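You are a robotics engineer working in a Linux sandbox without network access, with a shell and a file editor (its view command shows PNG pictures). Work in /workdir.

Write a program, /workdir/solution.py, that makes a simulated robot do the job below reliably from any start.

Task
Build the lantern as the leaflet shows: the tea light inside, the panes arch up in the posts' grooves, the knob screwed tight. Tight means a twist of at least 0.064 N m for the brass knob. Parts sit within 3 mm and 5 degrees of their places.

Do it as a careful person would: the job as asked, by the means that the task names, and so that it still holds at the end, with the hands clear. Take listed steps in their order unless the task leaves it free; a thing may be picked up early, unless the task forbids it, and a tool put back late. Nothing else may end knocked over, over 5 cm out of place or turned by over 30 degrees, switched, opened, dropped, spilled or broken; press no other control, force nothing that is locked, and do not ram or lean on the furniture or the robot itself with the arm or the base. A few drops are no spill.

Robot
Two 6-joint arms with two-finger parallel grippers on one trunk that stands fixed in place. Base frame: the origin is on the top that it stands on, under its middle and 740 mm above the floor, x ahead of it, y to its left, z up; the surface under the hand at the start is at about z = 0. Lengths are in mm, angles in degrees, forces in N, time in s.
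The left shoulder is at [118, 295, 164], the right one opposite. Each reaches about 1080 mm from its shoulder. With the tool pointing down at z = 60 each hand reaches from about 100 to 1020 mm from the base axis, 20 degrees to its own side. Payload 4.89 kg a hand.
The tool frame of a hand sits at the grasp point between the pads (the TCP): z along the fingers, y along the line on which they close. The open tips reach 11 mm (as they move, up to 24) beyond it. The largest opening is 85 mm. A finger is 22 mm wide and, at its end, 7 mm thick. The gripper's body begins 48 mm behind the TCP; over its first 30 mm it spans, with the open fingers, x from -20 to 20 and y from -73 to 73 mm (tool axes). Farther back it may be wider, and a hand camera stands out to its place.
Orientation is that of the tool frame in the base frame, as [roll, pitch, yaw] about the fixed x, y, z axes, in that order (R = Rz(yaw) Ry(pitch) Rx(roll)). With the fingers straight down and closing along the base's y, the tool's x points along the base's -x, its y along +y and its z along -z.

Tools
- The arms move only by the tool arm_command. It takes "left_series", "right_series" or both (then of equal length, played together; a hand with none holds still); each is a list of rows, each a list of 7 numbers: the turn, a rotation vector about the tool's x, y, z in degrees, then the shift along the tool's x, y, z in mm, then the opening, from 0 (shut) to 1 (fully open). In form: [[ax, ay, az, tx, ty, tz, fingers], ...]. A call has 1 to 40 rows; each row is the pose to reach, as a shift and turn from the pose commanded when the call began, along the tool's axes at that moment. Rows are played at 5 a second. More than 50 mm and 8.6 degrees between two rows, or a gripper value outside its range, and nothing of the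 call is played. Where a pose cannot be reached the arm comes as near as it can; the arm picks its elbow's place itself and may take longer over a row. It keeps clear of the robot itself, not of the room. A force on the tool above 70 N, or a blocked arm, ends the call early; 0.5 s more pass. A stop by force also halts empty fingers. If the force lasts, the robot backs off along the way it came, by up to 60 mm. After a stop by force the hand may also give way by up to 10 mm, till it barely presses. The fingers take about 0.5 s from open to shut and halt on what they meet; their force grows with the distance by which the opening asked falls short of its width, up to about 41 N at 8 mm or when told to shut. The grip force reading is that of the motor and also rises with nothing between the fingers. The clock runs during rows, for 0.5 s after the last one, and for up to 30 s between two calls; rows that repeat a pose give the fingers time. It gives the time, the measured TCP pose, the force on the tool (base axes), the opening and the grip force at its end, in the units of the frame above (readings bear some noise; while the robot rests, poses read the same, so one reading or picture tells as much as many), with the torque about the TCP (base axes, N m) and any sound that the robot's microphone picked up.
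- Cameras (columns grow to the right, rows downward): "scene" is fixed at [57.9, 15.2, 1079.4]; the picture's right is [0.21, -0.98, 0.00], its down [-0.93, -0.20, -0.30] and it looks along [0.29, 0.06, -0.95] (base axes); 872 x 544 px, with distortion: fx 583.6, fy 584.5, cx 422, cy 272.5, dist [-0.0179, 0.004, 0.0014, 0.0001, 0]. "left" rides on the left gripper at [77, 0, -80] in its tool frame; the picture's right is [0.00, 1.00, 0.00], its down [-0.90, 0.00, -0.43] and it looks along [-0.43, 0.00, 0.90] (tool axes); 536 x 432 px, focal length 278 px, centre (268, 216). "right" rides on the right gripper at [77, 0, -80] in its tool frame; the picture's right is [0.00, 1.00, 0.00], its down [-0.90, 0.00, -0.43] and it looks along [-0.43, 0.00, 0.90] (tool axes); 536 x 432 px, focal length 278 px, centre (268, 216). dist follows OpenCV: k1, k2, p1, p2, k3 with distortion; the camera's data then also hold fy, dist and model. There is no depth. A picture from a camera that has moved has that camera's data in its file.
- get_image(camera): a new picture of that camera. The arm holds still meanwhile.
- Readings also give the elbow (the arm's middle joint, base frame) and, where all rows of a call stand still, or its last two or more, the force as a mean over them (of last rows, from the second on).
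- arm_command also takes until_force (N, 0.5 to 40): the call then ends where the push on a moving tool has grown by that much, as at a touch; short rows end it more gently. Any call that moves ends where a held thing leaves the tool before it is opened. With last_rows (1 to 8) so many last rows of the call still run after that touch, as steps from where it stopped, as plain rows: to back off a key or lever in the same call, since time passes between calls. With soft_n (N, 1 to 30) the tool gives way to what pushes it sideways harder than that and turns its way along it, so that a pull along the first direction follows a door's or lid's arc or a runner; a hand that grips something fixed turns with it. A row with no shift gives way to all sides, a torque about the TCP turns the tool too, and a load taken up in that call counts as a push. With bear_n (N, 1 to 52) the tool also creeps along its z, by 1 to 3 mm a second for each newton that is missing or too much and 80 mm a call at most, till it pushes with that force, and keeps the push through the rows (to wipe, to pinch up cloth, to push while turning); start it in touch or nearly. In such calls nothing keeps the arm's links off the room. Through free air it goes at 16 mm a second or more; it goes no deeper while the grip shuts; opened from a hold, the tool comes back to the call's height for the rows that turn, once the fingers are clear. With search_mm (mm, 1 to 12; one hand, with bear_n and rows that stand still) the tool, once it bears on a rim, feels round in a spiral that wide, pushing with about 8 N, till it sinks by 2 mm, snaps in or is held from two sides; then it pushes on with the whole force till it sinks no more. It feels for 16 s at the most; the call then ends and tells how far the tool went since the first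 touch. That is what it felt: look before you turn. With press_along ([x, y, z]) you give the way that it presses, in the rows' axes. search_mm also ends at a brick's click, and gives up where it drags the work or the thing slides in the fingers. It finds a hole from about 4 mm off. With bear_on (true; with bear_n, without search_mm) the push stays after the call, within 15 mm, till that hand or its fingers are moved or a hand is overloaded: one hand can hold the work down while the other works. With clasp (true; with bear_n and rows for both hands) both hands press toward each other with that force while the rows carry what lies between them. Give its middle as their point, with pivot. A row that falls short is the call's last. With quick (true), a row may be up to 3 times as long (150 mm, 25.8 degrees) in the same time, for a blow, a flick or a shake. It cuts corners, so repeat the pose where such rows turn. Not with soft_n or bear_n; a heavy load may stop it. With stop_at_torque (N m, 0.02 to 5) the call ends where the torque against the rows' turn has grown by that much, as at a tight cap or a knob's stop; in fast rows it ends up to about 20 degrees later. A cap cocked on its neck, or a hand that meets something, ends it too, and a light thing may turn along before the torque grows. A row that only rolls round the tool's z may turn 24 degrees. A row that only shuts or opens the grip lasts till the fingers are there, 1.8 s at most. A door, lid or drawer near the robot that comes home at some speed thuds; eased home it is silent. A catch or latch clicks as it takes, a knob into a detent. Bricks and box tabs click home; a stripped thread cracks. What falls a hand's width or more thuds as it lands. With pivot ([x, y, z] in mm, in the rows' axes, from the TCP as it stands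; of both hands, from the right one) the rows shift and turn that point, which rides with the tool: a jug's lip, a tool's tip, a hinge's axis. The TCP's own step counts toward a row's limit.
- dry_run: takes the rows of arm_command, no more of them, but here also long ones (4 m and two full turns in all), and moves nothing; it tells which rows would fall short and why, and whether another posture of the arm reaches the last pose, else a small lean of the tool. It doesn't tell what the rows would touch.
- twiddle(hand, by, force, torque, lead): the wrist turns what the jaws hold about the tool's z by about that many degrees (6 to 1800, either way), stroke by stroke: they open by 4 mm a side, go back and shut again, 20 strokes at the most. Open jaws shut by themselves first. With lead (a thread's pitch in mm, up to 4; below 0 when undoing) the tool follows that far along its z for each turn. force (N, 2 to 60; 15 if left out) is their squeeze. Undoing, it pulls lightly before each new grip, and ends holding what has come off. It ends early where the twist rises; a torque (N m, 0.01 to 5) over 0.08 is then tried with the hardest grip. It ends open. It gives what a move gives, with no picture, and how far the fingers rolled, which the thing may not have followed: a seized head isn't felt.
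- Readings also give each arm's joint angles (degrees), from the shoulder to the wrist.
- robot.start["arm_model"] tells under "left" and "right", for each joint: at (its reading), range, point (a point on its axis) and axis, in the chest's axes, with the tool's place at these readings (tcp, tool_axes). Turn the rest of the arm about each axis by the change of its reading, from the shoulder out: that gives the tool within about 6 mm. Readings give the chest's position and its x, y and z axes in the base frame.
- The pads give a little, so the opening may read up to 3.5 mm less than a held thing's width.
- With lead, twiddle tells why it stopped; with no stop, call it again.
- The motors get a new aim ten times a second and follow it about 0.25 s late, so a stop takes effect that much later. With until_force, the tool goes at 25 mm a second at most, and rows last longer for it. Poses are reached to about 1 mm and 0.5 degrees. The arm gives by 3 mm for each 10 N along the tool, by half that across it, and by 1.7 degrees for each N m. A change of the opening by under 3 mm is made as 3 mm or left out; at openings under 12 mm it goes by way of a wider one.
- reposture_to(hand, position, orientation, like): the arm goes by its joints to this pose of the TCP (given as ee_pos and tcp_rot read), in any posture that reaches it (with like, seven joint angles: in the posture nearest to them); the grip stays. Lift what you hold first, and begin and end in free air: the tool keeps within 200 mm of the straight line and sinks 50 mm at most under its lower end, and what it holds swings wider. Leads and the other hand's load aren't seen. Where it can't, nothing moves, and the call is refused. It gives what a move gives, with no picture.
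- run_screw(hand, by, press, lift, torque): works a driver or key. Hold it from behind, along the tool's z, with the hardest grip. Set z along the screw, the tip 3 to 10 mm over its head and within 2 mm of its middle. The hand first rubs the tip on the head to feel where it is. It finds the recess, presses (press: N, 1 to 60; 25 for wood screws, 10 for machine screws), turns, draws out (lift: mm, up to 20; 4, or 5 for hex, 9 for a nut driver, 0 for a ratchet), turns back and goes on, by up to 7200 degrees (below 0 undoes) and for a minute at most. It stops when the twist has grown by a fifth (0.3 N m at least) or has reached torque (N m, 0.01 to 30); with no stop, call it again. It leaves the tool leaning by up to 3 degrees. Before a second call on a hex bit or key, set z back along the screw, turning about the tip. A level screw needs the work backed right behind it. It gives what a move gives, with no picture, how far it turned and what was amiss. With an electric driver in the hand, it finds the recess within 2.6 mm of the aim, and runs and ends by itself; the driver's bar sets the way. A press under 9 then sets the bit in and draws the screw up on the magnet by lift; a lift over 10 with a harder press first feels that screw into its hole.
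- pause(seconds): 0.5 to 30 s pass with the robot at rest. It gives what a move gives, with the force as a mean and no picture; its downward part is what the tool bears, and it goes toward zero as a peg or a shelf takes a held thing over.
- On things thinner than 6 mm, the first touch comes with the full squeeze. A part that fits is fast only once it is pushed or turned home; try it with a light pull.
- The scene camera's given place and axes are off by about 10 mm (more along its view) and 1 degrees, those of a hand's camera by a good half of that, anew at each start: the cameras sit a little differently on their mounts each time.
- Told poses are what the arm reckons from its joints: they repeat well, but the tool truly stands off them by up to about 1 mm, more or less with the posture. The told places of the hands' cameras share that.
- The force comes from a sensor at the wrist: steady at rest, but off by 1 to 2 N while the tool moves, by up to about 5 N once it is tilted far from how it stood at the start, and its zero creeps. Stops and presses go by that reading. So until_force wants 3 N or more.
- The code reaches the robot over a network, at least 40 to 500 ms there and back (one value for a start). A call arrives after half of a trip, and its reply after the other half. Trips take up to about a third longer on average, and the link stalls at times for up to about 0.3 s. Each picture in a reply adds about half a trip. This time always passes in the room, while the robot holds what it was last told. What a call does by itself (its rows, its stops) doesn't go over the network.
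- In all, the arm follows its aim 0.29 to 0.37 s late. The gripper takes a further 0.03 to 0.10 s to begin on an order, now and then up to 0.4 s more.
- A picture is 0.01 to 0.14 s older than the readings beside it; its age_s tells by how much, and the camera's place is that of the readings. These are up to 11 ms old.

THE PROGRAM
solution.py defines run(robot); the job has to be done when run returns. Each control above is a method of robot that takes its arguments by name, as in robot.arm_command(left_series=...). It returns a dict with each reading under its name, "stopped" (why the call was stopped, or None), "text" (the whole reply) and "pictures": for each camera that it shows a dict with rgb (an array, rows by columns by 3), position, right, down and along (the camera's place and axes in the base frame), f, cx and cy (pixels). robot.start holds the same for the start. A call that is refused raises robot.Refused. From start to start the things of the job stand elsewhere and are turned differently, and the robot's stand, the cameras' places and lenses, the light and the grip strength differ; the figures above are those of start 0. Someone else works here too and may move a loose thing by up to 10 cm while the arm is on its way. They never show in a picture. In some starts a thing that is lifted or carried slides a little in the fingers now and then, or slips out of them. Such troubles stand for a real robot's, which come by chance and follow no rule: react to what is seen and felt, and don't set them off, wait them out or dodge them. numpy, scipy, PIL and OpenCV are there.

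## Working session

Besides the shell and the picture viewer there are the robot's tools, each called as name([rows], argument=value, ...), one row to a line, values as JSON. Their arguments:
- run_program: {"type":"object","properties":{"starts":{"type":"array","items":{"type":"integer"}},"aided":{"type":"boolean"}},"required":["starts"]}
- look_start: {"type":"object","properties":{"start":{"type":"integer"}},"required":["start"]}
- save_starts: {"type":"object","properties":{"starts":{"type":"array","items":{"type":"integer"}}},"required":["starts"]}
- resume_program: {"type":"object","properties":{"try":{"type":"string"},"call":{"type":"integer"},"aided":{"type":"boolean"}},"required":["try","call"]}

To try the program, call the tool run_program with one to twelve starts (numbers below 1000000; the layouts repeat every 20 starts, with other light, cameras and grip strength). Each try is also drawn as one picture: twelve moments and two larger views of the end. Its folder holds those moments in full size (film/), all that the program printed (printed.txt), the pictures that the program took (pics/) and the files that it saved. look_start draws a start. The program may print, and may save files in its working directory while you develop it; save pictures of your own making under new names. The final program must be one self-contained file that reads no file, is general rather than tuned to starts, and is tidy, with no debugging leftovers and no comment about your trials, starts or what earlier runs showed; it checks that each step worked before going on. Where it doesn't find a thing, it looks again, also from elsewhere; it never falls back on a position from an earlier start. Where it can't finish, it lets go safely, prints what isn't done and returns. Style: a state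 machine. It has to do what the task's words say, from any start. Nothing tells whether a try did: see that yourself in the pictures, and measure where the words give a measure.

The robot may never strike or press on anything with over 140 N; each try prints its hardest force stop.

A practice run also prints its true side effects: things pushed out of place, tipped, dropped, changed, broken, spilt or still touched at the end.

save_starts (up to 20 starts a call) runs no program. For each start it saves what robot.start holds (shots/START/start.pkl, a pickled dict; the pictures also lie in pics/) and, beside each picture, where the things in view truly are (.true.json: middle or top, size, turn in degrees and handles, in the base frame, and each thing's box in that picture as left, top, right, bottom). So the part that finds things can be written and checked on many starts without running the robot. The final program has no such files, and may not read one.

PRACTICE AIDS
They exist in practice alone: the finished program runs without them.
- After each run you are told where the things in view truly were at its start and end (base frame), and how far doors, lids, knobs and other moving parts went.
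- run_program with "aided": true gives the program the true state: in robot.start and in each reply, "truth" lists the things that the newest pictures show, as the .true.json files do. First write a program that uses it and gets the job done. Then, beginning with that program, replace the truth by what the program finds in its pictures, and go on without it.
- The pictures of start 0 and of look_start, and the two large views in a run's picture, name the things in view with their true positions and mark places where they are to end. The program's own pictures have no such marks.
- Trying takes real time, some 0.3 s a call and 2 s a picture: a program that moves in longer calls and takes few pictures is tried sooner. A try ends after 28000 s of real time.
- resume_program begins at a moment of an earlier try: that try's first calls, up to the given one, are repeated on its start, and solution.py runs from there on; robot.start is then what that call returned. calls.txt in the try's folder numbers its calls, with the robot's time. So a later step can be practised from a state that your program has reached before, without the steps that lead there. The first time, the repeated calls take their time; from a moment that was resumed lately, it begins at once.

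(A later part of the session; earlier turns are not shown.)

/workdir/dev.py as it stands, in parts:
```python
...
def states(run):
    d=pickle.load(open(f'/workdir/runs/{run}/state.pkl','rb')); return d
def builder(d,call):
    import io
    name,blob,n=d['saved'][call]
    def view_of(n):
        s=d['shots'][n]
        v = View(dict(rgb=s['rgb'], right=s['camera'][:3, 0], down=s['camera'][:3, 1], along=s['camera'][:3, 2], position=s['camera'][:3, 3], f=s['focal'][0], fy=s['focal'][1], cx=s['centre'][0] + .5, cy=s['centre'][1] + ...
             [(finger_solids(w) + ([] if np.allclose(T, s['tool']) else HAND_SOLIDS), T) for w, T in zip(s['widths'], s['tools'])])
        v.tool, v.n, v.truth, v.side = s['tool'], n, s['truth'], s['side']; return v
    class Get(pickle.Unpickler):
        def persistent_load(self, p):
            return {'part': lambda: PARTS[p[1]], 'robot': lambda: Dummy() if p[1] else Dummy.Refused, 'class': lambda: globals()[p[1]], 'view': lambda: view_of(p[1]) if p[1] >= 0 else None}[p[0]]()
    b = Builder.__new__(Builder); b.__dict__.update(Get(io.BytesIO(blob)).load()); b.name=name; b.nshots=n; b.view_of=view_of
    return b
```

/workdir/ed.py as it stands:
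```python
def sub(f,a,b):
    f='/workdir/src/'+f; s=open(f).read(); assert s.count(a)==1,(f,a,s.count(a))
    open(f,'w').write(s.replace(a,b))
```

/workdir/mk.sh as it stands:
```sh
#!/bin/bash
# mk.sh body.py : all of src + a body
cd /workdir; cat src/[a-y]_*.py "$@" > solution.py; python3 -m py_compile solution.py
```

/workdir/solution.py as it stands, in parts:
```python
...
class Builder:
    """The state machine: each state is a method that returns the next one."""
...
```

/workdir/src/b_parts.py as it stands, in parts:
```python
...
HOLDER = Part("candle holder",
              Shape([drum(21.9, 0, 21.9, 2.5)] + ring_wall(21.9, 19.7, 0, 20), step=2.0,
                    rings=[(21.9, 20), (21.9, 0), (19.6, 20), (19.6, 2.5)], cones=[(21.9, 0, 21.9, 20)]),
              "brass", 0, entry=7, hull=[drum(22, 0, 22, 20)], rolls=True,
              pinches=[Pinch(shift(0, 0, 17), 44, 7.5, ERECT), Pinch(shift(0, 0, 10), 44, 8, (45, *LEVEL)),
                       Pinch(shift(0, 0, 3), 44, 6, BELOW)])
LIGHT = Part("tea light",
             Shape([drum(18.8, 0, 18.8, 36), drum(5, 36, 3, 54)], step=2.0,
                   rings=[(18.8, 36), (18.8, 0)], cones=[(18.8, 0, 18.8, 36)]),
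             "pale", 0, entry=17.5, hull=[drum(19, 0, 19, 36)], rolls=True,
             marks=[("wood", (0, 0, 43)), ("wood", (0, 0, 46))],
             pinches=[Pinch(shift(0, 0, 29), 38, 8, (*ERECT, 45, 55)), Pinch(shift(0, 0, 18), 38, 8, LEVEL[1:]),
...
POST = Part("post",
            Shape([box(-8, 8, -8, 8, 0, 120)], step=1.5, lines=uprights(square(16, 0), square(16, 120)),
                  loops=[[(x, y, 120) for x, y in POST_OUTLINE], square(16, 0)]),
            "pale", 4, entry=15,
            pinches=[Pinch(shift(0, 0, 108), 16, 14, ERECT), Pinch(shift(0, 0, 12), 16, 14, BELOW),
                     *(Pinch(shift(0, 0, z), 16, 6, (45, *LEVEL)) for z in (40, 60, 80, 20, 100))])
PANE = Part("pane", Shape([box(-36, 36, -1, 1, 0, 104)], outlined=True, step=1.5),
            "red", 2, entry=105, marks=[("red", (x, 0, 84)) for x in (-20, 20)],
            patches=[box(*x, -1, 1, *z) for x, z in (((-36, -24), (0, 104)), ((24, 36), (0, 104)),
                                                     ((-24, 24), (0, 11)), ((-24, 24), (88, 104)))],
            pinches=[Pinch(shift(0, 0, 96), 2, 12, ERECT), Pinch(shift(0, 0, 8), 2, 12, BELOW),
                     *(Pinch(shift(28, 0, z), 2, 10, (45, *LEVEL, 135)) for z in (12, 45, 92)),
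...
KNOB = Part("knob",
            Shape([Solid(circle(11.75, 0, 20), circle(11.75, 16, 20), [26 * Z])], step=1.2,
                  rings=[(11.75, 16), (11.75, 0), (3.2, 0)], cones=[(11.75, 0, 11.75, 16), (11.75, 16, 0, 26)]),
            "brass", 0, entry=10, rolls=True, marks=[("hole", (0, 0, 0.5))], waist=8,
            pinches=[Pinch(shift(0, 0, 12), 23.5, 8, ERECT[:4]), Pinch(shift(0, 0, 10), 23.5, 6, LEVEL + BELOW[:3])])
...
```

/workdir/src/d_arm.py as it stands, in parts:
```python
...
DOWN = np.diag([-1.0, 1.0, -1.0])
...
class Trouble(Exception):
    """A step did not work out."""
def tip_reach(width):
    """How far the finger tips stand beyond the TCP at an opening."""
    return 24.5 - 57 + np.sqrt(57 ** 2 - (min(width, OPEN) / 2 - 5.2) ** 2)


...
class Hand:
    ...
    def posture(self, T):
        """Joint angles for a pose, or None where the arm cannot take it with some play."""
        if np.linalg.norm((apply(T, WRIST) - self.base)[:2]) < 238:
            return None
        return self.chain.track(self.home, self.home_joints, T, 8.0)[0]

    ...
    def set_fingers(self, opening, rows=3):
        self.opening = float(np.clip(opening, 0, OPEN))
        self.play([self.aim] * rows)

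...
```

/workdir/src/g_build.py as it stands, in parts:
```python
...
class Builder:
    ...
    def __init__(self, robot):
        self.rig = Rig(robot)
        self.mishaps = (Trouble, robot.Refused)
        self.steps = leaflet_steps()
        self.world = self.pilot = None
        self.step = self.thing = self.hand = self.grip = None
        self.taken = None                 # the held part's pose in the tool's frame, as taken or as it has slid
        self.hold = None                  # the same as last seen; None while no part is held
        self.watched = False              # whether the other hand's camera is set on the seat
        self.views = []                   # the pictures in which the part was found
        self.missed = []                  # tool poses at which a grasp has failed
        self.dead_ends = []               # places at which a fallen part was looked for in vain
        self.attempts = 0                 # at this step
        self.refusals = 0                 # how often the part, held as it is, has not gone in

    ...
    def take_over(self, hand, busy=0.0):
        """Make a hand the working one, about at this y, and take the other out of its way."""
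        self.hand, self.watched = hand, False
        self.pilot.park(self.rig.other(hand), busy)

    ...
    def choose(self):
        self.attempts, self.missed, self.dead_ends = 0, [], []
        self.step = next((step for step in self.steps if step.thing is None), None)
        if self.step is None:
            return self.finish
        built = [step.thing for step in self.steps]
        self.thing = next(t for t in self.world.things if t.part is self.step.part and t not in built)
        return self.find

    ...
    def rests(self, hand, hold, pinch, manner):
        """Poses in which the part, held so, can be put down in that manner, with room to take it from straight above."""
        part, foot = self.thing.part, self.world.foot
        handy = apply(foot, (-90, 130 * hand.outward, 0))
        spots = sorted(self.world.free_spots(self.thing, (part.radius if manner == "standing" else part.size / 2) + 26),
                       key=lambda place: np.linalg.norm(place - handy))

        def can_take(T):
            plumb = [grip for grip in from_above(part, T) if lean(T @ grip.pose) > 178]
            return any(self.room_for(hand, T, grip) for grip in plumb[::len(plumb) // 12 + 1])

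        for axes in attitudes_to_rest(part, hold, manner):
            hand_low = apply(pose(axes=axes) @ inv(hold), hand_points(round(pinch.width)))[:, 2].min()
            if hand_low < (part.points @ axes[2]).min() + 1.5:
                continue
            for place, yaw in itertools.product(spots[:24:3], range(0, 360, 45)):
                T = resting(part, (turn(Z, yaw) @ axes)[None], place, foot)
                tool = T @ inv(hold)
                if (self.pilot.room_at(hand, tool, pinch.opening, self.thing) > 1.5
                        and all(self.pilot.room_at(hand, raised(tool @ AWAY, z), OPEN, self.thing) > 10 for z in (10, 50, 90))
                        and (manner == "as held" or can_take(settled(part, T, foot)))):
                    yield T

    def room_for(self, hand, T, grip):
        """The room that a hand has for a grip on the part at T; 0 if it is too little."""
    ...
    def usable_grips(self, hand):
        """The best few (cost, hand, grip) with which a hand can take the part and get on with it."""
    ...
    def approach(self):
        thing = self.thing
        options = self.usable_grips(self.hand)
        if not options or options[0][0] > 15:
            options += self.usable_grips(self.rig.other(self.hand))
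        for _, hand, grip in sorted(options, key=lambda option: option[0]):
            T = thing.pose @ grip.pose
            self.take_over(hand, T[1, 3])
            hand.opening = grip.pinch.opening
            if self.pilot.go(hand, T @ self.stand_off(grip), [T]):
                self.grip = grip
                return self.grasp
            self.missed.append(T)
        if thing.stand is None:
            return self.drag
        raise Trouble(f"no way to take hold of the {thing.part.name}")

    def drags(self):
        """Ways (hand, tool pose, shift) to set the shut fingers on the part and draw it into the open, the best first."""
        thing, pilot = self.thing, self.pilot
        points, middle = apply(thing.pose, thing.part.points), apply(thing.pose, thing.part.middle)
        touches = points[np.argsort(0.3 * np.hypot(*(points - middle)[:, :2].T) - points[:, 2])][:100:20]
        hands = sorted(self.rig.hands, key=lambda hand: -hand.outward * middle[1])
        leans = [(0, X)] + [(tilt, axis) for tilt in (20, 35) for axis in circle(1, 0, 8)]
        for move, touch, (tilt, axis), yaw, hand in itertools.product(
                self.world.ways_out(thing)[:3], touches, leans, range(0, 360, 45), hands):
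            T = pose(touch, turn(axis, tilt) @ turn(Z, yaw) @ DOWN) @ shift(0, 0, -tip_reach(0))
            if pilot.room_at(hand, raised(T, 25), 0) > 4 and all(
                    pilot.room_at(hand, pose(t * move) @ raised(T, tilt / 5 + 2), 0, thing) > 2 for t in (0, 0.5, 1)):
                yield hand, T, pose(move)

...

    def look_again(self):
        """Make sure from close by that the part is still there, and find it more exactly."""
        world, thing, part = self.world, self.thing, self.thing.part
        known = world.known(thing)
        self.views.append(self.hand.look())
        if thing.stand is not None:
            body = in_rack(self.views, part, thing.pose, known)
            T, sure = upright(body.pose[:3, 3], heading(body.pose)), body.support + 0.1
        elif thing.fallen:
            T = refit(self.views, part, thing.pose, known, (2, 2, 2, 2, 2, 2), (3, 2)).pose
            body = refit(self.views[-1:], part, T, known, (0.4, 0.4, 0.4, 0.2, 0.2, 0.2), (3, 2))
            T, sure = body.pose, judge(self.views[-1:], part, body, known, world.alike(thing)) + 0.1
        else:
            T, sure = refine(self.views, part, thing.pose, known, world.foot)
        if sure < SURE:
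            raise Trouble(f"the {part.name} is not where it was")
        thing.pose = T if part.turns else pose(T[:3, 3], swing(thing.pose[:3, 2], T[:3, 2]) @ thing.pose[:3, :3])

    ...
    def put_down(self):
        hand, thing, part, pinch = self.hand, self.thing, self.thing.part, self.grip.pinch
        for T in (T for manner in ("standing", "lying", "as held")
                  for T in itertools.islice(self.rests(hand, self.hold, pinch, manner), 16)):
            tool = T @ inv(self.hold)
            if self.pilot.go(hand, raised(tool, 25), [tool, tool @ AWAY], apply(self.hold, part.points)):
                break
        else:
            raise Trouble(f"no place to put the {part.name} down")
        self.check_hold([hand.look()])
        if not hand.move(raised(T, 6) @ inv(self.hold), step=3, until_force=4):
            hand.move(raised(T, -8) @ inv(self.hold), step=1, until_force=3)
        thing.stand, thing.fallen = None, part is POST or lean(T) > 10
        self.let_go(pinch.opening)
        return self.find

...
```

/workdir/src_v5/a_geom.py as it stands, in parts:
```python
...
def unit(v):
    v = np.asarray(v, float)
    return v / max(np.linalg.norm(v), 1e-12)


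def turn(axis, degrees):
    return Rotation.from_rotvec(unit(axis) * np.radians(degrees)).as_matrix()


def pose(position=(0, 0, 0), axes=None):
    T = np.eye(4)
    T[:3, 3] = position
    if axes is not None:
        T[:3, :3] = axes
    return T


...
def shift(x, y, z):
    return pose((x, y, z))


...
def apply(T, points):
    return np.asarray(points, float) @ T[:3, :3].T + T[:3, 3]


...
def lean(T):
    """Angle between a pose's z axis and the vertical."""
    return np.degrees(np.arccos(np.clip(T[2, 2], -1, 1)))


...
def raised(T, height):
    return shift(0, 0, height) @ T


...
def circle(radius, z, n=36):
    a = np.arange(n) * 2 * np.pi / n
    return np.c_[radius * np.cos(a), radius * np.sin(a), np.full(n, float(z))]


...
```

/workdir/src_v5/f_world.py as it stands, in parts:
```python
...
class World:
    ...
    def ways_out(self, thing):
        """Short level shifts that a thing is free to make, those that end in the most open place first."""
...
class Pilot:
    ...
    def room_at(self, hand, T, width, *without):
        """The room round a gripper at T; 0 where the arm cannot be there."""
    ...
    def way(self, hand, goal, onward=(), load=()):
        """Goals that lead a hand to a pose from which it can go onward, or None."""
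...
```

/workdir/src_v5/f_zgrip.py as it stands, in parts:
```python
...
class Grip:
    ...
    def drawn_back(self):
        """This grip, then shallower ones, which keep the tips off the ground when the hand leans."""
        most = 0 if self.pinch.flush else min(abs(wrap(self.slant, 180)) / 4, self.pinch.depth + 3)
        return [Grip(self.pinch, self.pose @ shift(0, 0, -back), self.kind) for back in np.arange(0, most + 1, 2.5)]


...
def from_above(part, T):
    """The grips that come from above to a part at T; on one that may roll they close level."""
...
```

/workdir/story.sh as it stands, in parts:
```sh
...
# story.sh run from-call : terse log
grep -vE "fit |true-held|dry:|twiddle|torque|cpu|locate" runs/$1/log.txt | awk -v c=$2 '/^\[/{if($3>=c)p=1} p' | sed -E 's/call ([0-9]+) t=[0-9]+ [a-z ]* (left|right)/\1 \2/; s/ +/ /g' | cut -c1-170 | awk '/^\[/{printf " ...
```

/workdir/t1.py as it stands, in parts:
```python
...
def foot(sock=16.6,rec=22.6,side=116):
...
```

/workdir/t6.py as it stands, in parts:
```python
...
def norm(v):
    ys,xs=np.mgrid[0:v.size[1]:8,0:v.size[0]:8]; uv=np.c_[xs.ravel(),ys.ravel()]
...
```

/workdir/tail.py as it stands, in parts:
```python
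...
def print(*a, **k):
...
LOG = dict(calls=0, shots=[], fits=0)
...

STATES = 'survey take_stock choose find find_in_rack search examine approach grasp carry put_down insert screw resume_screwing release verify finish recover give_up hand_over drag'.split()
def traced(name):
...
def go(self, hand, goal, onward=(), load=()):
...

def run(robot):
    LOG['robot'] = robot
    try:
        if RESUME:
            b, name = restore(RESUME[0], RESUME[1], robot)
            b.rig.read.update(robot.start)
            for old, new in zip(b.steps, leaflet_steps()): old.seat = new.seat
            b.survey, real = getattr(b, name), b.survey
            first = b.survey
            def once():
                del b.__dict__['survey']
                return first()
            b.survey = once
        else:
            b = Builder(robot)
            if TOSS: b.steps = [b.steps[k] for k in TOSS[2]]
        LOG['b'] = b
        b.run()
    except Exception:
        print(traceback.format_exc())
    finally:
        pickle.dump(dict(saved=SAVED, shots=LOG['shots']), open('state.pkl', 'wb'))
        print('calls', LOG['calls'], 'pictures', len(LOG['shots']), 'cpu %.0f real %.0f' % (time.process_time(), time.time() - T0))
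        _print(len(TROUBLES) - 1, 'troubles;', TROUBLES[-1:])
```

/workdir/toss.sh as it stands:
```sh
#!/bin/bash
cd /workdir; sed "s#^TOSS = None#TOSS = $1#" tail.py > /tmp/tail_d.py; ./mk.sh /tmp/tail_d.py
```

```bash
cd /workdir; for r in 4 17 6 8; do echo "== $r"; grep -vE "fit |true-held|dry:|twiddle|torque|^\[recover|^\[find\]|^\[search|forced" runs/027_start$r/log.txt | awk '/^DROP |^trouble/{p=1} /^\[/{s=$1} /   at/{if(s!="[examine]"&&s!="[put_down]")next; s=""} p' | sed -E 's/call ([0-9]+) t=[0-9]+ [a-z ]* (left|right)/\1 \2/; s/ +/ /g; s/yaw [-0-9.]+//' | cut -c1-120 | awk '/^\[/{printf "%s ",$0; next}/cpu/{printf "(%s) ",$2; next}{print}' | head -34; echo; tail -1 runs/027_start$r/log.txt; done
```

```text
== 4
DROP knob at [419.14 94.08 82.26] after 1 attempts
[examine] 286 left (24.6)  at [405.8 96.08 33.6 ] lean 2.8  [([406.0, 97.0, 34.0], 0, -1.0)]
[approach] 296 left (4.7) [grasp] 298 left [carry] 302 left DROP knob at [323.82 96.92 98.75] after 4 attempts
[examine] 310 left (24.8)  at [281.48 84.6 19. ] lean 138.1  [([281.0, 85.0, 19.0], 138, -150.0)]
[approach] 321 left (16.7) [grasp] 323 left [carry] 327 left [put_down] 327 left  at [294.96 -25.43 20.55] lean 104.7  [([297.0, -23.0, 21.0], 90, 135.0)]
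[examine] 339 right (24.8)  at [296.55 -23.61 21.46] lean 89.6  [([297.0, -23.0, 21.0], 90, 135.0)]
[approach] 349 right (32.2) [grasp] 353 left [carry] 357 left [put_down] 357 left  at [294.84 -25.92 25.95] lean 31.9  [([302.0, -21.0, 22.0], 0, 51.0)]
[examine] 369 right (26.2)  at [301.76 -21.05 22.03] lean 0.3  [([302.0, -21.0, 22.0], 0, 51.0)]
[approach] 379 right [grasp] 381 right [carry] 385 right DROP knob at [ 260.37 -368.26 53.45] after 8 attempts
[examine] 395 right (25.4)  at [ 257.04 -378.98 21.88] lean 1.4  [([257.0, -378.0, 22.0], 0, 22.0)]
[approach] 408 right (12.0) [grasp] 412 right [carry] 416 right [put_down] 416 right  at [ 295.1 -286.1 21.38] lean 0.2  [([295.0, -286.0, 22.0], 0, 63.0)]
[examine] 426 right (23.8)  at [ 294.89 -286.67 22.21] lean 1.4  [([295.0, -286.0, 22.0], 0, 63.0)]
[approach] 436 right (4.5) [grasp] 438 right [carry] 442 right DROP knob at [ 282.37 -346.69 98.56] after 6 attempts
[examine] 451 right (26.6)  at [ 277.82 -340.5 21.17] lean 88.8  [([278.0, -340.0, 21.0], 90, 68.0)]
[approach] 462 right (13.1) [grasp] 472 right [carry] 476 right [put_down] 476 right  at [ 295.75 -285.88 20.84] lean 89.9  [([295.0, -285.0, 21.0], 90, 135.0)]
[examine] 486 right (24.9)  at [ 295.22 -285.91 21.33] lean 90.4  [([295.0, -285.0, 21.0], 90, 135.0)]
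[approach] 496 right (12.7) [grasp] 502 right [carry] 506 right [put_down] 506 right  at [ 295.54 -286.52 20.13] lean 90.2  [([296.0, -285.0, 21.0], 90, 135.0)]
[examine] 516 right (25.1)  at [ 296.59 -286.25 21.09] lean 90.4  [([296.0, -285.0, 21.0], 90, 135.0)]
[approach] 526 right (11.8) [grasp] 531 right [carry] 535 right [put_down] 535 right  at [ 295.39 -286.65 20.86] lean 89.9  [([296.0, -286.0, 21.0], 90, 135.0)]
[examine] 545 right (24.8)  at [ 295.99 -286.05 20.94] lean 90.9  [([296.0, -286.0, 21.0], 90, 135.0)]
[approach] 555 right (13.3) [grasp] 560 right [carry] 564 right [put_down] 564 right  at [ 295.45 -286.19 20.47] lean 90.1  [([296.0, -285.0, 21.0], 90, 135.0)]
[examine] 574 right (26.4)  at [ 296.61 -285.76 21.21] lean 90.5  [([296.0, -285.0, 21.0], 90, 135.0)]
[approach] 590 right (10.5) [grasp] 595 right [carry] 599 right [put_down] 599 right  at [ 296.02 -285.92 21.21] lean 90.2  [([296.0, -285.0, 21.0], 90, 135.0)]
[examine] 609 right (26.3)  at [ 295.45 -285.08 21.32] lean 90.3  [([296.0, -285.0, 21.0], 90, 135.0)]
[approach] 619 right (10.7) [grasp] 624 right [carry] 628 right [put_down] 628 right  at [ 295.53 -285.88 20.94] lean 89.9  [([296.0, -285.0, 21.0], 90, 135.0)]
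[examine] 638 right (26.2)  at [ 295.98 -285.25 21.22] lean 90.1  [([296.0, -285.0, 21.0], 90, 135.0)]
[approach] 654 right (10.5) [grasp] 659 right [carry] 663 right [put_down] 663 right  at [ 295.15 -286.44 20.78] lean 90.0  [([295.0, -286.0, 21.0], 90, 135.0)]
[give_up] 670 right [finish] 670 right not done: knob
(672) 
calls 672 pictures 156 cpu 596 real 2666
== 17
DROP knob at [435.27 314.5 63.76] after 1 attempts
[examine] 296 left (26.4)  at [450.04 409.75 13.5 ] lean 0.5  [([450.0, 409.0, 13.0], 0, -37.0)]
[approach] 306 left [grasp] 308 left [carry] 312 left DROP knob at [257.1 40.07 92.64] after 4 attempts
[examine] 320 left (25.6)  at [296.85 54.43 21.98] lean 89.6  [([297.0, 54.0, 21.0], 90, -34.0)]
[approach] 329 left [drag] 329 left [examine] 338 left (24.5)  at [295.28 55.41 21.86] lean 90.0  [([295.0, 55.0, 21.0], 90, -33.0)]
[approach] 348 left [drag] 348 left [examine] 357 left (26.0)  at [293.38 57.15 21.25] lean 88.7  [([293.0, 57.0, 21.0], 89, -33.0)]
[approach] 367 left [drag] 367 left [examine] 376 left (24.0)  at [291.1 58.24 21.82] lean 89.7  [([291.0, 58.0, 21.0], 90, -31.0)]
[approach] 386 left [drag] 386 left [examine] 395 left (25.3)  at [289.42 58.78 21.81] lean 89.7  [([289.0, 59.0, 21.0], 90, -30.0)]
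[approach] 405 left [drag] 405 left [examine] 414 left (26.0)  at [289.55 58.69 21.74] lean 89.3  [([289.0, 59.0, 21.0], 90, -30.0)]
[approach] 424 left [drag] 424 left [examine] 433 left (24.6)  at [289.41 58.47 21.76] lean 88.9  [([289.0, 59.0, 21.0], 90, -30.0)]
[approach] 443 left [drag] 443 left [give_up] 449 left [finish] 449 left not done: knob
(451) 
calls 451 pictures 115 cpu 295 real 1794
== 6
trouble: stopped in row 13 (left hand): the held thing left the tool; the commanded pose is now the measured one
[find_in_rack] 121 left [examine] 127 left (20.1)  at [445.73 -54.44 9.67] lean 90.0  [([337.0, 40.0, 69.0], 0, 121.0)]
[approach] 138 right [drag] 138 right trouble: no way to take hold of the post or to move it
[examine] 143 right (21.9)  at [337.04 39.79 68.56] lean 0.2  [([337.0, 40.0, 69.0], 0, 121.0)]
[approach] 155 left [grasp] 157 left [carry] 161 left [insert] 163 left insert post [0 0] above -0.21 [ 0.2 -0.1 0.8]
[release] 172 left [verify] 174 left seated post [-0.23 -0.33 0.01 0.16 0.03 -0.44] 0.98 503 0.5 0.4
[choose] 176 left [find_in_rack] 176 left [approach] 181 left [grasp] 183 left [carry] 187 left [insert] 189 left insert post [0 0] above 14.49 [0.5 0.2 0.8]
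insert post [0.6 0. ] above 14.39 [0.4 0.3 0. ]
insert post [0. 0.6] above 0.19 [0.4 0.3 0.5]
[release] 204 left [verify] 206 left seated post [-0.54 -0.23 0.39 0.01 -0.07 -0.01] 0.98 499 0.8 0.1
[choose] 208 left [find_in_rack] 208 left [approach] 213 left [grasp] 215 left [carry] 219 left [insert] 222 left insert post [0 0] above 14.86 [ 0.1 0.5 -0.6]
insert post [0.6 0. ] above 15.16 [0. 0.1 0.5]
insert post [0. 0.6] above 14.67 [ 0.2 0.3 -0.3]
insert post [-0.6 0. ] above 0.75 [0.8 0.4 0.4]
[release] 240 left [verify] 242 left seated post [ 0.59 -0.09 -0.36 0.08 -0.23 -0.13] 0.99 438 0.4 0.2
[choose] 244 left [find_in_rack] 244 left [approach] 249 left [grasp] 251 left [carry] 255 left [insert] 257 left insert post [0 0] above -0.02 [0.2 0.5 0.9]
[release] 266 left [verify] 268 left seated post [-0.25 -0.32 -1.05 -0.15 0.11 0.24] 0.96 359 0.2 0.2
[choose] 270 left  locate frame [ 195.57 -239.74 9.16] -> [ 195.67 -239.6 8.92]
(4.3) [approach] 279 right (3.1) [grasp] 291 right [carry] 295 right [insert] 297 right insert frame [0 0] above -0.28 [ 0.7 -0.4 1. ]
[release] 306 right [verify] 308 right seated frame [-0.1 0.18 -0.08 0.15 0.04 -0.18] 0.97 561 0.2 0.2
[choose] 310 right  locate roof [ 192.1 -371.68 8.94] -> [ 191.98 -371.72 9.05]
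(5.7) [approach] 318 right [grasp] 329 right [carry] 333 right (5.5) [put_down] 333 right (76.2) trouble: no place to put the roof down
[carry] 334 right (4.4) [put_down] 334 right (62.0) trouble: no place to put the roof down
[carry] 335 right (3.8) [put_down] 335 right (53.5) trouble: no place to put the roof down
[carry] 336 right [insert] 339 right insert roof [0 0] above 6.13 [ 1.2 -0.5 2.1]
insert roof [0.6 0. ] above 5.5 [ 1.4 -0.2 2.5]
insert roof [0. 0.6] above 4.63 [ 1.4 -0.2 3.5]
insert roof [-0.6 0. ] above 4.53 [ 1.1 -1.1 3.2]
insert roof [-0. -0.6] above 4.83 [ 1. -0.4 3.5]
insert roof [0 0] above 0.11 [ 1. -0.4 3.7]
[release] 365 right [verify] 367 right seated roof [ 0.23 0.83 -0.51 0.05 0.12 -0.04] 0.95 493 0.9 0.1
[choose] 369 right  locate knob [ 164.27 -150.84 9.43] -> [198.64 -64.69 9.14]
(7.1) [approach] 377 right [drag] 377 right (9.3) [examine] 391 right (25.7)  at [198.03 -65.04 21.76] lean 0.7  [([198.0, -65.0, 22.0], 0, -52.0)]
[approach] 401 right [drag] 401 right (4.9) [examine] 415 right (27.6)  at [197.62 -65.08 21.76] lean 0.5  [([198.0, -65.0, 22.0], 0, -52.0)]

calls 573 pictures 122 cpu 612 real 2805
== 8
trouble: no place to put the knob down
[carry] 286 left [put_down] 286 left  at [294.47 174.53 21.35] lean 0.3  [([295.0, 175.0, 22.0], 0, 33.0)]
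 locate knob [294.4 174.56 8.35] -> [293.88 175.13 8.89]
(6.4) [approach] 299 left [grasp] 301 left [carry] 305 left DROP knob at [372.72 301.76 97.92] after 3 attempts
[examine] 314 left (25.4)  at [382.2 310.16 34.13] lean 1.6  [([383.0, 310.0, 34.0], 0, -130.0)]
[approach] 324 left (3.9) [grasp] 326 left [carry] 330 left DROP knob at [266.73 191.61 74.98] after 4 attempts
[examine] 340 left (24.9)  at [279.57 209.77 19.38] lean 136.7  [([280.0, 210.0, 19.0], 137, -152.0)]
[approach] 353 left (4.9) [grasp] 355 left [carry] 359 left [put_down] 359 left  at [314.41 174.83 21.43] lean 90.2  [([315.0, 175.0, 21.0], 89, -44.0)]
[examine] 369 left (24.1)  at [314.55 175.22 21.35] lean 88.4  [([315.0, 175.0, 21.0], 89, -44.0)]
[approach] 380 left (18.4) [grasp] 382 left [carry] 386 left [put_down] 386 left  at [293.83 174.67 26.21] lean 32.0  [([301.0, 181.0, 22.0], 0, -2.0)]
[examine] 396 left (25.2)  at [300.18 181.14 22.27] lean 0.6  [([301.0, 181.0, 22.0], 0, -2.0)]
[approach] 406 left [grasp] 408 left [carry] 412 left DROP knob at [249.94 167.54 71.97] after 8 attempts
[examine] 420 left (25.0)  at [259.89 170.59 22.01] lean 0.5  [([260.0, 171.0, 22.0], 0, -85.0)]
[approach] 429 left [grasp] 431 left [carry] 435 left DROP knob at [337.49 215.35 77.02] after 4 attempts
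[examine] 443 left (25.5)  at [325.08 214.92 22.14] lean 0.9  [([326.0, 215.0, 22.0], 0, 155.0)]
[approach] 453 left [grasp] 455 left [carry] 459 left DROP knob at [381.9 257.81 76.94] after 4 attempts
[examine] 468 left (25.5)  at [376.17 250.11 34.12] lean 0.9  [([377.0, 251.0, 34.0], 0, -1.0)]
[approach] 479 left (3.9) [grasp] 481 left trouble: the knob is not where it was
[examine] 487 left (25.5)  at [411.35 296.32 33.96] lean 0.2  [([412.0, 297.0, 34.0], 0, 29.0)]
[approach] 499 left (3.1) [grasp] 501 left [carry] 505 left [insert] 507 left insert knob [0 0] above 5.99 [0. 0. 0.7]
[screw] 516 left [verify] 537 left seated knob [ 0.67 -0.31 -0.54 0.3 -0.09 -0. ] 0.99 85 0.8 0.3
[choose] 538 left [finish] 538 left the lantern is built
(540) 
calls 540 pictures 133 cpu 415 real 2602
```

```bash
cd /workdir; awk '/\[approach\] call 496/,/\[put_down\] call 506/' runs/027_start4/log.txt | grep -v "fit " | cut -c1-220; cat > t45.py <<'E'
from dev import *
d = states('027_start4')
for call in (349, 496):
    b = builder(d, call); th = b.thing
    print(call, th.pose[:3, 3], 'axis', th.pose[:3, 2], b.hand.side)
    for h in b.rig.hands:
        t = time.time()
        for cost, hand, g in b.usable_grips(h)[:6]:
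            T = th.pose @ g.pose; print('   ', hand.side, round(cost), g.kind, 'slant %.0f' % g.slant, 'z', T[:3, 2], 'x', T[:3, 0], hand.posture(T))
        print(time.time() - t)
E
python3 t45.py
```

```text
[approach] call 496 t=1004 knob right
   dry: left hand would fall short: row 9, 10 (row 9: the arm would meet the other arm; short by 52.0 mm and 0.0 degrees; no clear posture reaches the last po
   cpu 12.7
[grasp] call 502 t=1040 knob right
[carry] call 506 t=1047 knob right
[put_down] call 506 t=1047 knob right
349 [305.75 -14.42  21.36] axis [-0.71 -0.71  0.01] right
    left 117 (1, 0, 90.0) slant 90 z [-0.01 -0.01 -1.  ] x [-0.71 -0.71  0.01] [ 45.9   16.39 121.49 137.9   89.56  90.86]
    left 125 (1, 0, 55.0) slant 55 z [ 0.4   0.4  -0.82] x [-0.58 -0.58 -0.57] [ 62.4   25.82 112.1  126.32 122.79 110.78]
    left 127 (1, 0, -55.0) slant 55 z [ 0.4   0.4  -0.82] x [0.58 0.58 0.57] [ 62.4   25.81 112.12 126.32 122.8  -69.22]
    left 131 (1, 0, 80.0) slant 80 z [ 0.12  0.12 -0.99] x [-0.7  -0.7  -0.17] [ 51.19  18.2  119.24 136.43  99.52  96.22]
    left 133 (1, 0, -80.0) slant 80 z [ 0.12  0.12 -0.99] x [0.7  0.7  0.17] [ 51.16  18.15 119.2  136.32  99.52 -83.8 ]
    left 146 (1, 0, 70.0) slant 70 z [ 0.24  0.24 -0.94] x [-0.67 -0.67 -0.33] [ 56.07  20.76 116.57 133.46 109.19 101.68]
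15.307244539260864
    right 109 (1, 0, 55.0) slant 55 z [ 0.4   0.4  -0.82] x [-0.58 -0.58 -0.57] [ 41.01  19.52 150.22 204.25  87.76  -3.25]
    right 130 (1, 0, 70.0) slant 70 z [ 0.24  0.24 -0.94] x [-0.67 -0.67 -0.33] [ 41.68  11.08 141.55 172.17  88.9   -3.09]
    right 252 (1, 0, 90.0) slant 90 z [-0.01 -0.01 -1.  ] x [-0.71 -0.71  0.01] [ 42.34  12.34 126.91 138.83  90.02  -2.62]
    right 265 (1, 0, 80.0) slant 80 z [ 0.12  0.12 -0.99] x [-0.7  -0.7  -0.17] [ 42.04  10.42 134.49 154.47  89.51  -2.88]
    right 267 (1, 0, 100.0) slant 100 z [-0.13 -0.13 -0.98] x [-0.7  -0.69  0.18] [ 42.58  16.01 119.09 124.68  90.43  -2.34]
    right 282 (1, 0, 110.0) slant 110 z [-0.25 -0.25 -0.94] x [-0.66 -0.66  0.35] [ 42.75  20.73 111.1  111.42  90.77  -2.07]
12.826621294021606
496 [ 304.48 -276.78   21.42] axis [-0.71 -0.7  -0.01] right
    left 117 (1, 0, 90.0) slant 90 z [ 0.  0. -1.] x [-0.71 -0.7  -0.01] [ 61.1   43.    76.54 119.44  90.36 105.67]
    left 126 (1, 0, 55.0) slant 55 z [ 0.41  0.41 -0.82] x [-0.58 -0.57 -0.58] [ 71.48  55.14  56.4   94.22 121.34 120.95]
    left 128 (1, 0, -55.0) slant 55 z [ 0.41  0.41 -0.82] x [0.58 0.57 0.58] [ 71.48  55.14  56.4   94.22 121.34 -59.05]
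    left 132 (1, 0, 80.0) slant 80 z [ 0.13  0.13 -0.98] x [-0.7  -0.69 -0.18] [ 64.43  45.53  71.57 113.7   99.8  109.29]
    left 135 (1, 0, -80.0) slant 80 z [ 0.13  0.13 -0.98] x [0.7  0.69 0.18] [ 64.43  45.56  71.54 113.69  99.81 -70.69]
    left 147 (1, 0, 70.0) slant 70 z [ 0.25  0.24 -0.94] x [-0.67 -0.66 -0.35] [ 67.51  48.89  65.94 106.88 108.82 113.41]
7.32477593421936
    right 252 (1, 0, -90.0) slant 90 z [ 0.  0. -1.] x [0.71 0.7  0.01] [  0.24 -17.72 155.   137.55  89.73 135.66]
    right 254 (1, 0, 90.0) slant 90 z [ 0.  0. -1.] x [-0.71 -0.7  -0.01] [  0.24 -17.73 155.   137.55  89.73 -44.34]
    right 268 (1, 0, 100.0) slant 100 z [-0.12 -0.12 -0.99] x [-0.7  -0.69  0.17] [  6.76 -10.23 148.22 130.37  95.88 -37.43]
4.05923867225647
```

```bash
cd /workdir; python3 - <<'E'
from ed import sub
sub('g_build.py','''        self.dead_ends = []               # places at which a fallen part was looked for in vain
''','''        self.dead_ends = []               # places at which a fallen part was looked for in vain
        self.rested = []                  # places at which the part was put down
''')
sub('g_build.py','''        self.attempts, self.missed, self.dead_ends = 0, [], []
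''','''        self.attempts, self.missed, self.dead_ends, self.rested = 0, [], [], []
''')
sub('g_build.py','''        """Poses in which the part, held so, can be put down in that manner, with room to take it from straight above."""
''','''        """Poses in which the part, held so, can be put down in that manner, with room for a better grip."""
''')
sub('g_build.py','''                       key=lambda place: np.linalg.norm(place - handy))

        def can_take(T):
            plumb = [grip for grip in from_above(part, T) if lean(T @ grip.pose) > 178]
            return any(self.room_for(hand, T, grip) for grip in plumb[::len(plumb) // 12 + 1])
''','''                       key=lambda place: np.linalg.norm(place - handy)
                       + 40 * sum(np.linalg.norm((place - earlier)[:2]) < 40 for earlier in self.rested))

        def can_take(T):
            if part.rolls and manner == "lying":
                better = [back for grip in from_above(part, T) if grip.slant < 60 for back in grip.drawn_back()[::-2]]
            else:
                better = [grip for grip in from_above(part, T) if lean(T @ grip.pose) > 178]
            return any(self.room_for(hand, T, grip) for grip in better[::len(better) // 12 + 1])
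''')
sub('g_build.py','''        thing.stand, thing.fallen = None, part is POST or lean(T) > 10
''','''        thing.stand, thing.fallen = None, part is POST or lean(T) > 10
        self.rested.append(T[:3, 3])
''')
s=open('src/g_build.py').read()
a=s.index('    def drags(self):'); b=s.index('    def look_again(self):')
s=s[:a]+'''    def strokes(self):
        """Pairs (place of the finger tips, level shift) that bring the part into the open, the best first.

        A round part is pushed from behind; any other is drawn along by its top."""
        thing = self.thing
        points, middle = apply(thing.pose, thing.part.points), apply(thing.pose, thing.part.middle)
        moves = self.world.ways_out(thing)
        if thing.part.rolls:
            low = np.r_[middle[:2], points[:, 2].min() + 4]
            return [(low - unit(move) * (((middle - points) @ unit(move)).max() + 16), move + 6 * unit(move)) for move in moves]
        tops = points[np.argsort(0.3 * np.hypot(*(points - middle)[:, :2].T) - points[:, 2])][:100:20]
        return [(top, move) for move in moves[:3] for top in tops]

    def nudges(self):
        """Ways (hand, tool pose, shift) in which the shut fingers can make such a stroke."""
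        thing, pilot = self.thing, self.pilot
        hands = sorted(self.rig.hands, key=lambda hand: -hand.outward * thing.pose[1, 3])
        leans = [(0, X)] + [(tilt, axis) for tilt in (20, 35) for axis in circle(1, 0, 8)]
        for (tip, move), (tilt, axis), yaw, hand in itertools.product(self.strokes(), leans, range(0, 360, 45), hands):
            T = pose(tip + (tilt / 5 + 2) * Z, turn(axis, tilt) @ turn(Z, yaw) @ DOWN) @ shift(0, 0, -tip_reach(0))
            if (pilot.room_at(hand, raised(T, 25), 0) > 4 and pilot.room_at(hand, T, 0, *[thing][thing.part.rolls:]) > 2
                    and all(pilot.room_at(hand, pose(t * move) @ T, 0, thing) > 2 for t in (0.33, 0.67, 1))):
                yield hand, T, pose(move)

    def nudge(self):
        """Move a part that offers no grip where it lies."""
        thing = self.thing
        for hand, T, move in itertools.islice(self.nudges(), 0, 48, 3):
            self.take_over(hand, T[1, 3])
            hand.set_fingers(0)
            if self.pilot.go(hand, raised(T, 25), [T, move @ T]):
                break
        else:
            raise Trouble(f"no way to take hold of the {thing.part.name} or to move it")
        thing.fallen = True
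        touched = hand.move(raised(T, 0 if thing.part.rolls else -15), step=2, until_force=4)
        if thing.part.rolls and not touched:
            hand.move(move @ T, step=4, until_force=8)
        elif touched:
            hand.move(raised(hand.aim, -1), move @ raised(hand.aim, -1), step=5)
        thing.pose = pose((hand.aim - T)[:3, 3] * (1, 1, 0)) @ thing.pose
        hand.move(raised(hand.aim, 25), step=5)
        return self.find

'''+s[b:]
s=s.replace('return self.drag\n','return self.nudge\n')
open('src/g_build.py','w').write(s)
t=open('tail.py').read().replace("hand_over drag'","hand_over nudge'"); open('tail.py','w').write(t)
t=open('dev.py').read().replace("b.name=name;","b.name=name; b.__dict__.setdefault('rested', []);"); open('dev.py','w').write(t)
E
cat > t46.py <<'E'
from dev import *
for run, call in (('027_start17', 329), ('027_start6', 377)):
    b = builder(states(run), call); th = b.thing; t = time.time(); n = 0
    print(run, b.name, apply(th.pose, KNOB.middle), th.pose[:3, 2], b.world.foot[:3, 3])
    for hand, T, move in itertools.islice(b.nudges(), 0, 48, 3):
        hand.opening = 0; b.rig.read[hand.side + '_grip_width'] = 0
        w = b.pilot.way(hand, raised(T, 25), [T, move @ T])
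        print('  ', hand.side, 'tip', apply(T, tip_reach(0) * Z), 'z', T[:3, 2], 'x', T[:3, 0], 'move', move[:3, 3], w is not None, '%.0f s' % (time.time() - t)); n += 1
        if n > 4: break
b = builder(states('027_start4'), 476); t = time.time()
for manner in ('standing', 'lying'):
    for T in itertools.islice(b.rests(b.hand, b.hold, b.grip.pinch, manner), 5): print(manner, apply(T, KNOB.middle), T[:3, 2], '%.0f s' % (time.time() - t))
E
python3 t46.py
```

```text
027_start17 drag [296.85  54.43  21.98] [-0.57 -0.82  0.01] [385.24  55.34  29.  ]
   left tip [296.85  27.71  20.19] z [ 0.24 -0.24 -0.94] x [-0.03 -0.97  0.24] move [ 0. 51.  0.] False 9 s
   right tip [296.85  27.71  20.19] z [ 0.24 -0.24 -0.94] x [ 0.03  0.97 -0.24] move [ 0. 51.  0.] False 10 s
   left tip [296.85  27.71  20.19] z [ 0.34 -0.   -0.94] x [0. 1. 0.] move [ 0. 51.  0.] True 10 s
   right tip [296.85  27.71  20.19] z [ 0.24  0.24 -0.94] x [-0.97  0.03 -0.24] move [ 0. 51.  0.] True 11 s
   left tip [296.85  27.71  20.19] z [ 0.24  0.24 -0.94] x [ 0.03 -0.97 -0.24] move [ 0. 51.  0.] False 15 s
027_start6 drag [198.64 -64.68  22.14] [-0.  0.  1.] [285.38 -94.77  29.  ]
```

```bash
cd /workdir; cat > t47.py <<'E'
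from dev import *
d = states('027_start6')
for real in (False, True):
    b = builder(d, 377); th = b.thing; t = time.time()
    if real:
        for x in b.world.things:
            if x.part in (LIGHT, HOLDER, PANE): x.pose = None
    print([ (tip.round().tolist(), m.round().tolist()) for tip, m in b.strokes()][:14])
    for h in b.rig.hands:
        print(h.side, [(round(c), g.kind, (th.pose @ g.pose)[:3, 2].round(2).tolist(), (th.pose @ g.pose)[:3, 0].round(1).tolist()) for c, _, g in b.usable_grips(h)][:3], '%.0f' % (time.time() - t))
    for hand, T, move in itertools.islice(b.nudges(), 0, 9, 3):
        print('  ', hand.side, 'tip', apply(T, tip_reach(0) * Z), 'z', T[:3, 2], 'x', T[:3, 0], 'move', move[:3, 3], '%.0f s' % (time.time() - t))
    print('%.0f' % (time.time() - t))
E
python3 t47.py; awk '/\[approach\] call 377/,/\[examine\] call 391/' runs/027_start6/log.txt | grep -v "fit " | cut -c1-200
```

```text
[([185.0, -89.0, 13.0], [26.0, 44.0, 0.0]), ([199.0, -92.0, 13.0], [0.0, 26.0, 0.0]), ([223.0, -79.0, 13.0], [-23.0, 13.0, 0.0]), ([226.0, -65.0, 13.0], [-26.0, 0.0, 0.0]), ([223.0, -51.0, 13.0], [-23.0, -13.0, 0.0]), ([212.0, -41.0, 13.0], [-13.0, -23.0, 0.0]), ([212.0, -89.0, 13.0], [-13.0, 23.0, 0.0]), ([199.0, -37.0, 13.0], [-0.0, -26.0, 0.0]), ([212.0, -41.0, 13.0], [-26.0, -44.0, 0.0]), ([199.0, -37.0, 13.0], [-0.0, -51.0, 0.0]), ([223.0, -79.0, 13.0], [-44.0, 25.0, 0.0]), ([223.0, -51.0, 13.0], [-44.0, -25.0, 0.0]), ([226.0, -65.0, 13.0], [-51.0, 0.0, 0.0]), ([185.0, -89.0, 13.0], [13.0, 23.0, 0.0])]
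left [] 1
right [] 1
11
[([199.0, -92.0, 13.0], [0.0, 51.0, 0.0]), ([185.0, -89.0, 13.0], [26.0, 44.0, 0.0]), ([212.0, -89.0, 13.0], [-25.0, 44.0, 0.0]), ([199.0, -92.0, 13.0], [0.0, 26.0, 0.0]), ([212.0, -89.0, 13.0], [-13.0, 23.0, 0.0]), ([223.0, -79.0, 13.0], [-23.0, 13.0, 0.0]), ([223.0, -51.0, 13.0], [-23.0, -13.0, 0.0]), ([226.0, -65.0, 13.0], [-26.0, 0.0, 0.0]), ([212.0, -41.0, 13.0], [-13.0, -23.0, 0.0]), ([223.0, -79.0, 13.0], [-44.0, 25.0, 0.0]), ([199.0, -37.0, 13.0], [-0.0, -26.0, 0.0]), ([212.0, -41.0, 13.0], [-26.0, -44.0, 0.0]), ([185.0, -89.0, 13.0], [13.0, 23.0, 0.0]), ([199.0, -37.0, 13.0], [-0.0, -51.0, 0.0])]
left [] 0
right [] 1
   right tip [198.64 -36.92  22.13] z [-0.   -0.57 -0.82] x [-1.  0.  0.] move [ -0. -26.   0.] 6 s
   left tip [198.64 -36.92  22.13] z [-0.   -0.57 -0.82] x [ 1. -0.  0.] move [ -0. -26.   0.] 6 s
   right tip [184.79 -40.69  22.13] z [-0.   -0.57 -0.82] x [-1.  0.  0.] move [ 13.   -22.52   0.  ] 10 s
10
[approach] call 377 t=765 knob right
[drag] call 377 t=765 knob right
   cpu 9.3
[find] call 388 t=805 knob right
   at [221.14 -25.71  22.14] lean 0.0 yaw -0.4 [([198.0, -65.0, 22.0], 0, -52.0)]
[search] call 388 t=805 knob right
   at [192.56 -64.87  19.8 ] lean 0.0 yaw 0.0 [([198.0, -65.0, 22.0], 0, -52.0)]
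[examine] call 391 t=809 knob right
```

```bash
cd /workdir; python3 - <<'E'
s=open('tail.py').read()
s=s.replace('''def run(robot):
    LOG['robot'] = robot
''','''_approach = Builder.approach
def approach(self):
    if TOSS and self.thing.part.name in LOG['nudge']:
        LOG['nudge'].remove(self.thing.part.name); print('DROP nudge', apply(self.thing.pose, self.thing.part.middle))
        return self.nudge
    return _approach(self)
Builder.approach = approach


def run(robot):
    global TOSS
    LOG['robot'] = robot
    if TOSS:
        TOSS = TOSS[round([t for t in robot.start['truth'] if 'foot' in t['name']][0]['centre'][1] / 5) * 5]; LOG['nudge'] = list(TOSS[3])
''')
open('tail.py','w').write(s)
E
./toss.sh "{55: ({'knob': 2}, 1, [2,3,4,5,10,11,12], []), -145: ({'tea light': 1}, 2, [0,1], ['candle holder', 'tea light'])}"; grep -n "^TOSS" solution.py
```

```text
2180:TOSS = {55: ({'knob': 2}, 1, [2,3,4,5,10,11,12], []), -145: ({'tea light': 1}, 2, [0,1], ['candle holder', 'tea light'])}
```

run_program(starts=[17,4], aided=true)

```text
start 17: the program ran to its end; ended at 1056 s after 413 calls; force stops 0; side effects: none; picture: runs/028_start17/film.png
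truly, at the start (base frame, mm): brass candle holder middle [247.0, 315.0, 19.0], turned -36.0 degrees; battery tea light middle [499.0, 285.0, 36.0], turned 89.0 degrees; grooved post middle [375.0, 305.0, 69.0], turned -90.0 degrees; grooved post middle [445.0, 305.0, 69.0], turned 0.0 degrees; grooved post middle [375.0, 235.0, 69.0], turned 0.0 degrees; grooved post middle [445.0, 235.0, 69.0], turned -180.0 degrees; stamped acetate pane middle [448.0, -110.0, 61.0], turned -90.0 degrees; stamped acetate pane middle [378.0, -110.0, 61.0], turned -90.0 degrees; stamped acetate pane middle [448.0, -220.0, 61.0], turned -90.0 degrees; stamped acetate pane middle [378.0, -220.0, 61.0], turned -90.0 degrees; square lantern frame middle [207.0, -33.0, 13.0], turned 10.0 degrees; lantern roof middle [292.0, -222.0, 38.0], turned -90.0 degrees; brass knob middle [262.0, 60.0, 22.0], turned -152.0 degrees; lantern leaflet middle [639.0, 64.0, 133.0], turned -88.0 degrees; lantern foot middle [385.0, 55.0, 19.0], turned -90.0 degrees; lantern board middle [375.0, 55.0, 14.0], turned -90.0 degrees
truly, at the end (base frame, mm): brass candle holder middle [247.0, 315.0, 19.0], turned -36.0 degrees; battery tea light middle [499.0, 285.0, 36.0], turned 89.0 degrees; grooved post middle [425.0, 15.0, 74.0], turned -91.0 degrees; grooved post middle [347.0, 95.0, 74.0], turned 90.0 degrees; grooved post middle [345.0, 16.0, 74.0], turned 180.0 degrees; stamped acetate pane middle [448.0, -110.0, 61.0], turned -90.0 degrees; stamped acetate pane middle [378.0, -110.0, 61.0], turned -90.0 degrees; stamped acetate pane middle [448.0, -220.0, 61.0], turned -90.0 degrees; stamped acetate pane middle [378.0, -220.0, 61.0], turned -90.0 degrees; square lantern frame middle [387.0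, 54.0, 132.0], turned 177.0 degrees; lantern roof middle [387.0, 54.0, 161.0], turned -4.0 degrees; brass knob middle [387.0, 54.0, 193.0], turned 72.0 degrees
3 troubles; ['the lantern is built']

start 4: the program ran to its end; ended at 464 s after 240 calls; force stops 0; side effects: none; picture: runs/028_start4/film.png
truly, at the start (base frame, mm): brass candle holder middle [205.0, 3.0, 10.0], turned 115.0 degrees; battery tea light middle [242.0, -88.0, 36.0], turned -134.0 degrees; grooved post middle [375.0, 105.0, 69.0], turned -90.0 degrees; grooved post middle [445.0, 105.0, 69.0], turned 0.0 degrees; grooved post middle [375.0, 35.0, 69.0], turned 0.0 degrees; grooved post middle [445.0, 35.0, 69.0], turned 180.0 degrees; stamped acetate pane middle [448.0, -310.0, 61.0], turned -90.0 degrees; stamped acetate pane middle [378.0, -310.0, 61.0], turned -90.0 degrees; stamped acetate pane middle [448.0, -420.0, 61.0], turned -90.0 degrees; stamped acetate pane middle [378.0, -420.0, 61.0], turned -90.0 degrees; square lantern frame middle [243.0, -208.0, 16.0], turned -165.0 degrees; lantern roof middle [305.0, -372.0, 38.0], turned -23.0 degrees; brass knob middle [271.0, 141.0, 22.0], turned -15.0 degrees; lantern leaflet middle [644.0, -248.0, 133.0], turned -90.0 degrees; lantern foot middle [385.0, -145.0, 19.0], turned -90.0 degrees; lantern board middle [375.0, -145.0, 14.0], turned -90.0 degrees
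truly, at the end (base frame, mm): brass candle holder middle [385.0, -145.0, 32.0], turned 175.0 degrees; battery tea light middle [386.0, -145.0, 52.0], turned 136.0 degrees; grooved post middle [375.0, 105.0, 69.0], turned -90.0 degrees; grooved post middle [445.0, 105.0, 69.0], turned 0.0 degrees; grooved post middle [375.0, 35.0, 69.0], turned 0.0 degrees; grooved post middle [445.0, 35.0, 69.0], turned -180.0 degrees; stamped acetate pane middle [448.0, -310.0, 61.0], turned -90.0 degrees; stamped acetate pane middle [378.0, -310.0, 61.0], turned -90.0 degrees; stamped acetate pane middle [448.0, -420.0, 61.0], turned -90.0 degrees; stamped acetate pane middle [378.0, -420.0, 61.0], turned -90.0 degrees; square lantern frame middle [243.0, -208.0, 16.0], turned -165.0 degrees; lantern roof middle [305.0, -372.0, 38.0], turned -23.0 degrees; brass knob middle [271.0, 141.0, 22.0], turned -15.0 degrees
1 troubles; ['the lantern is built']
```

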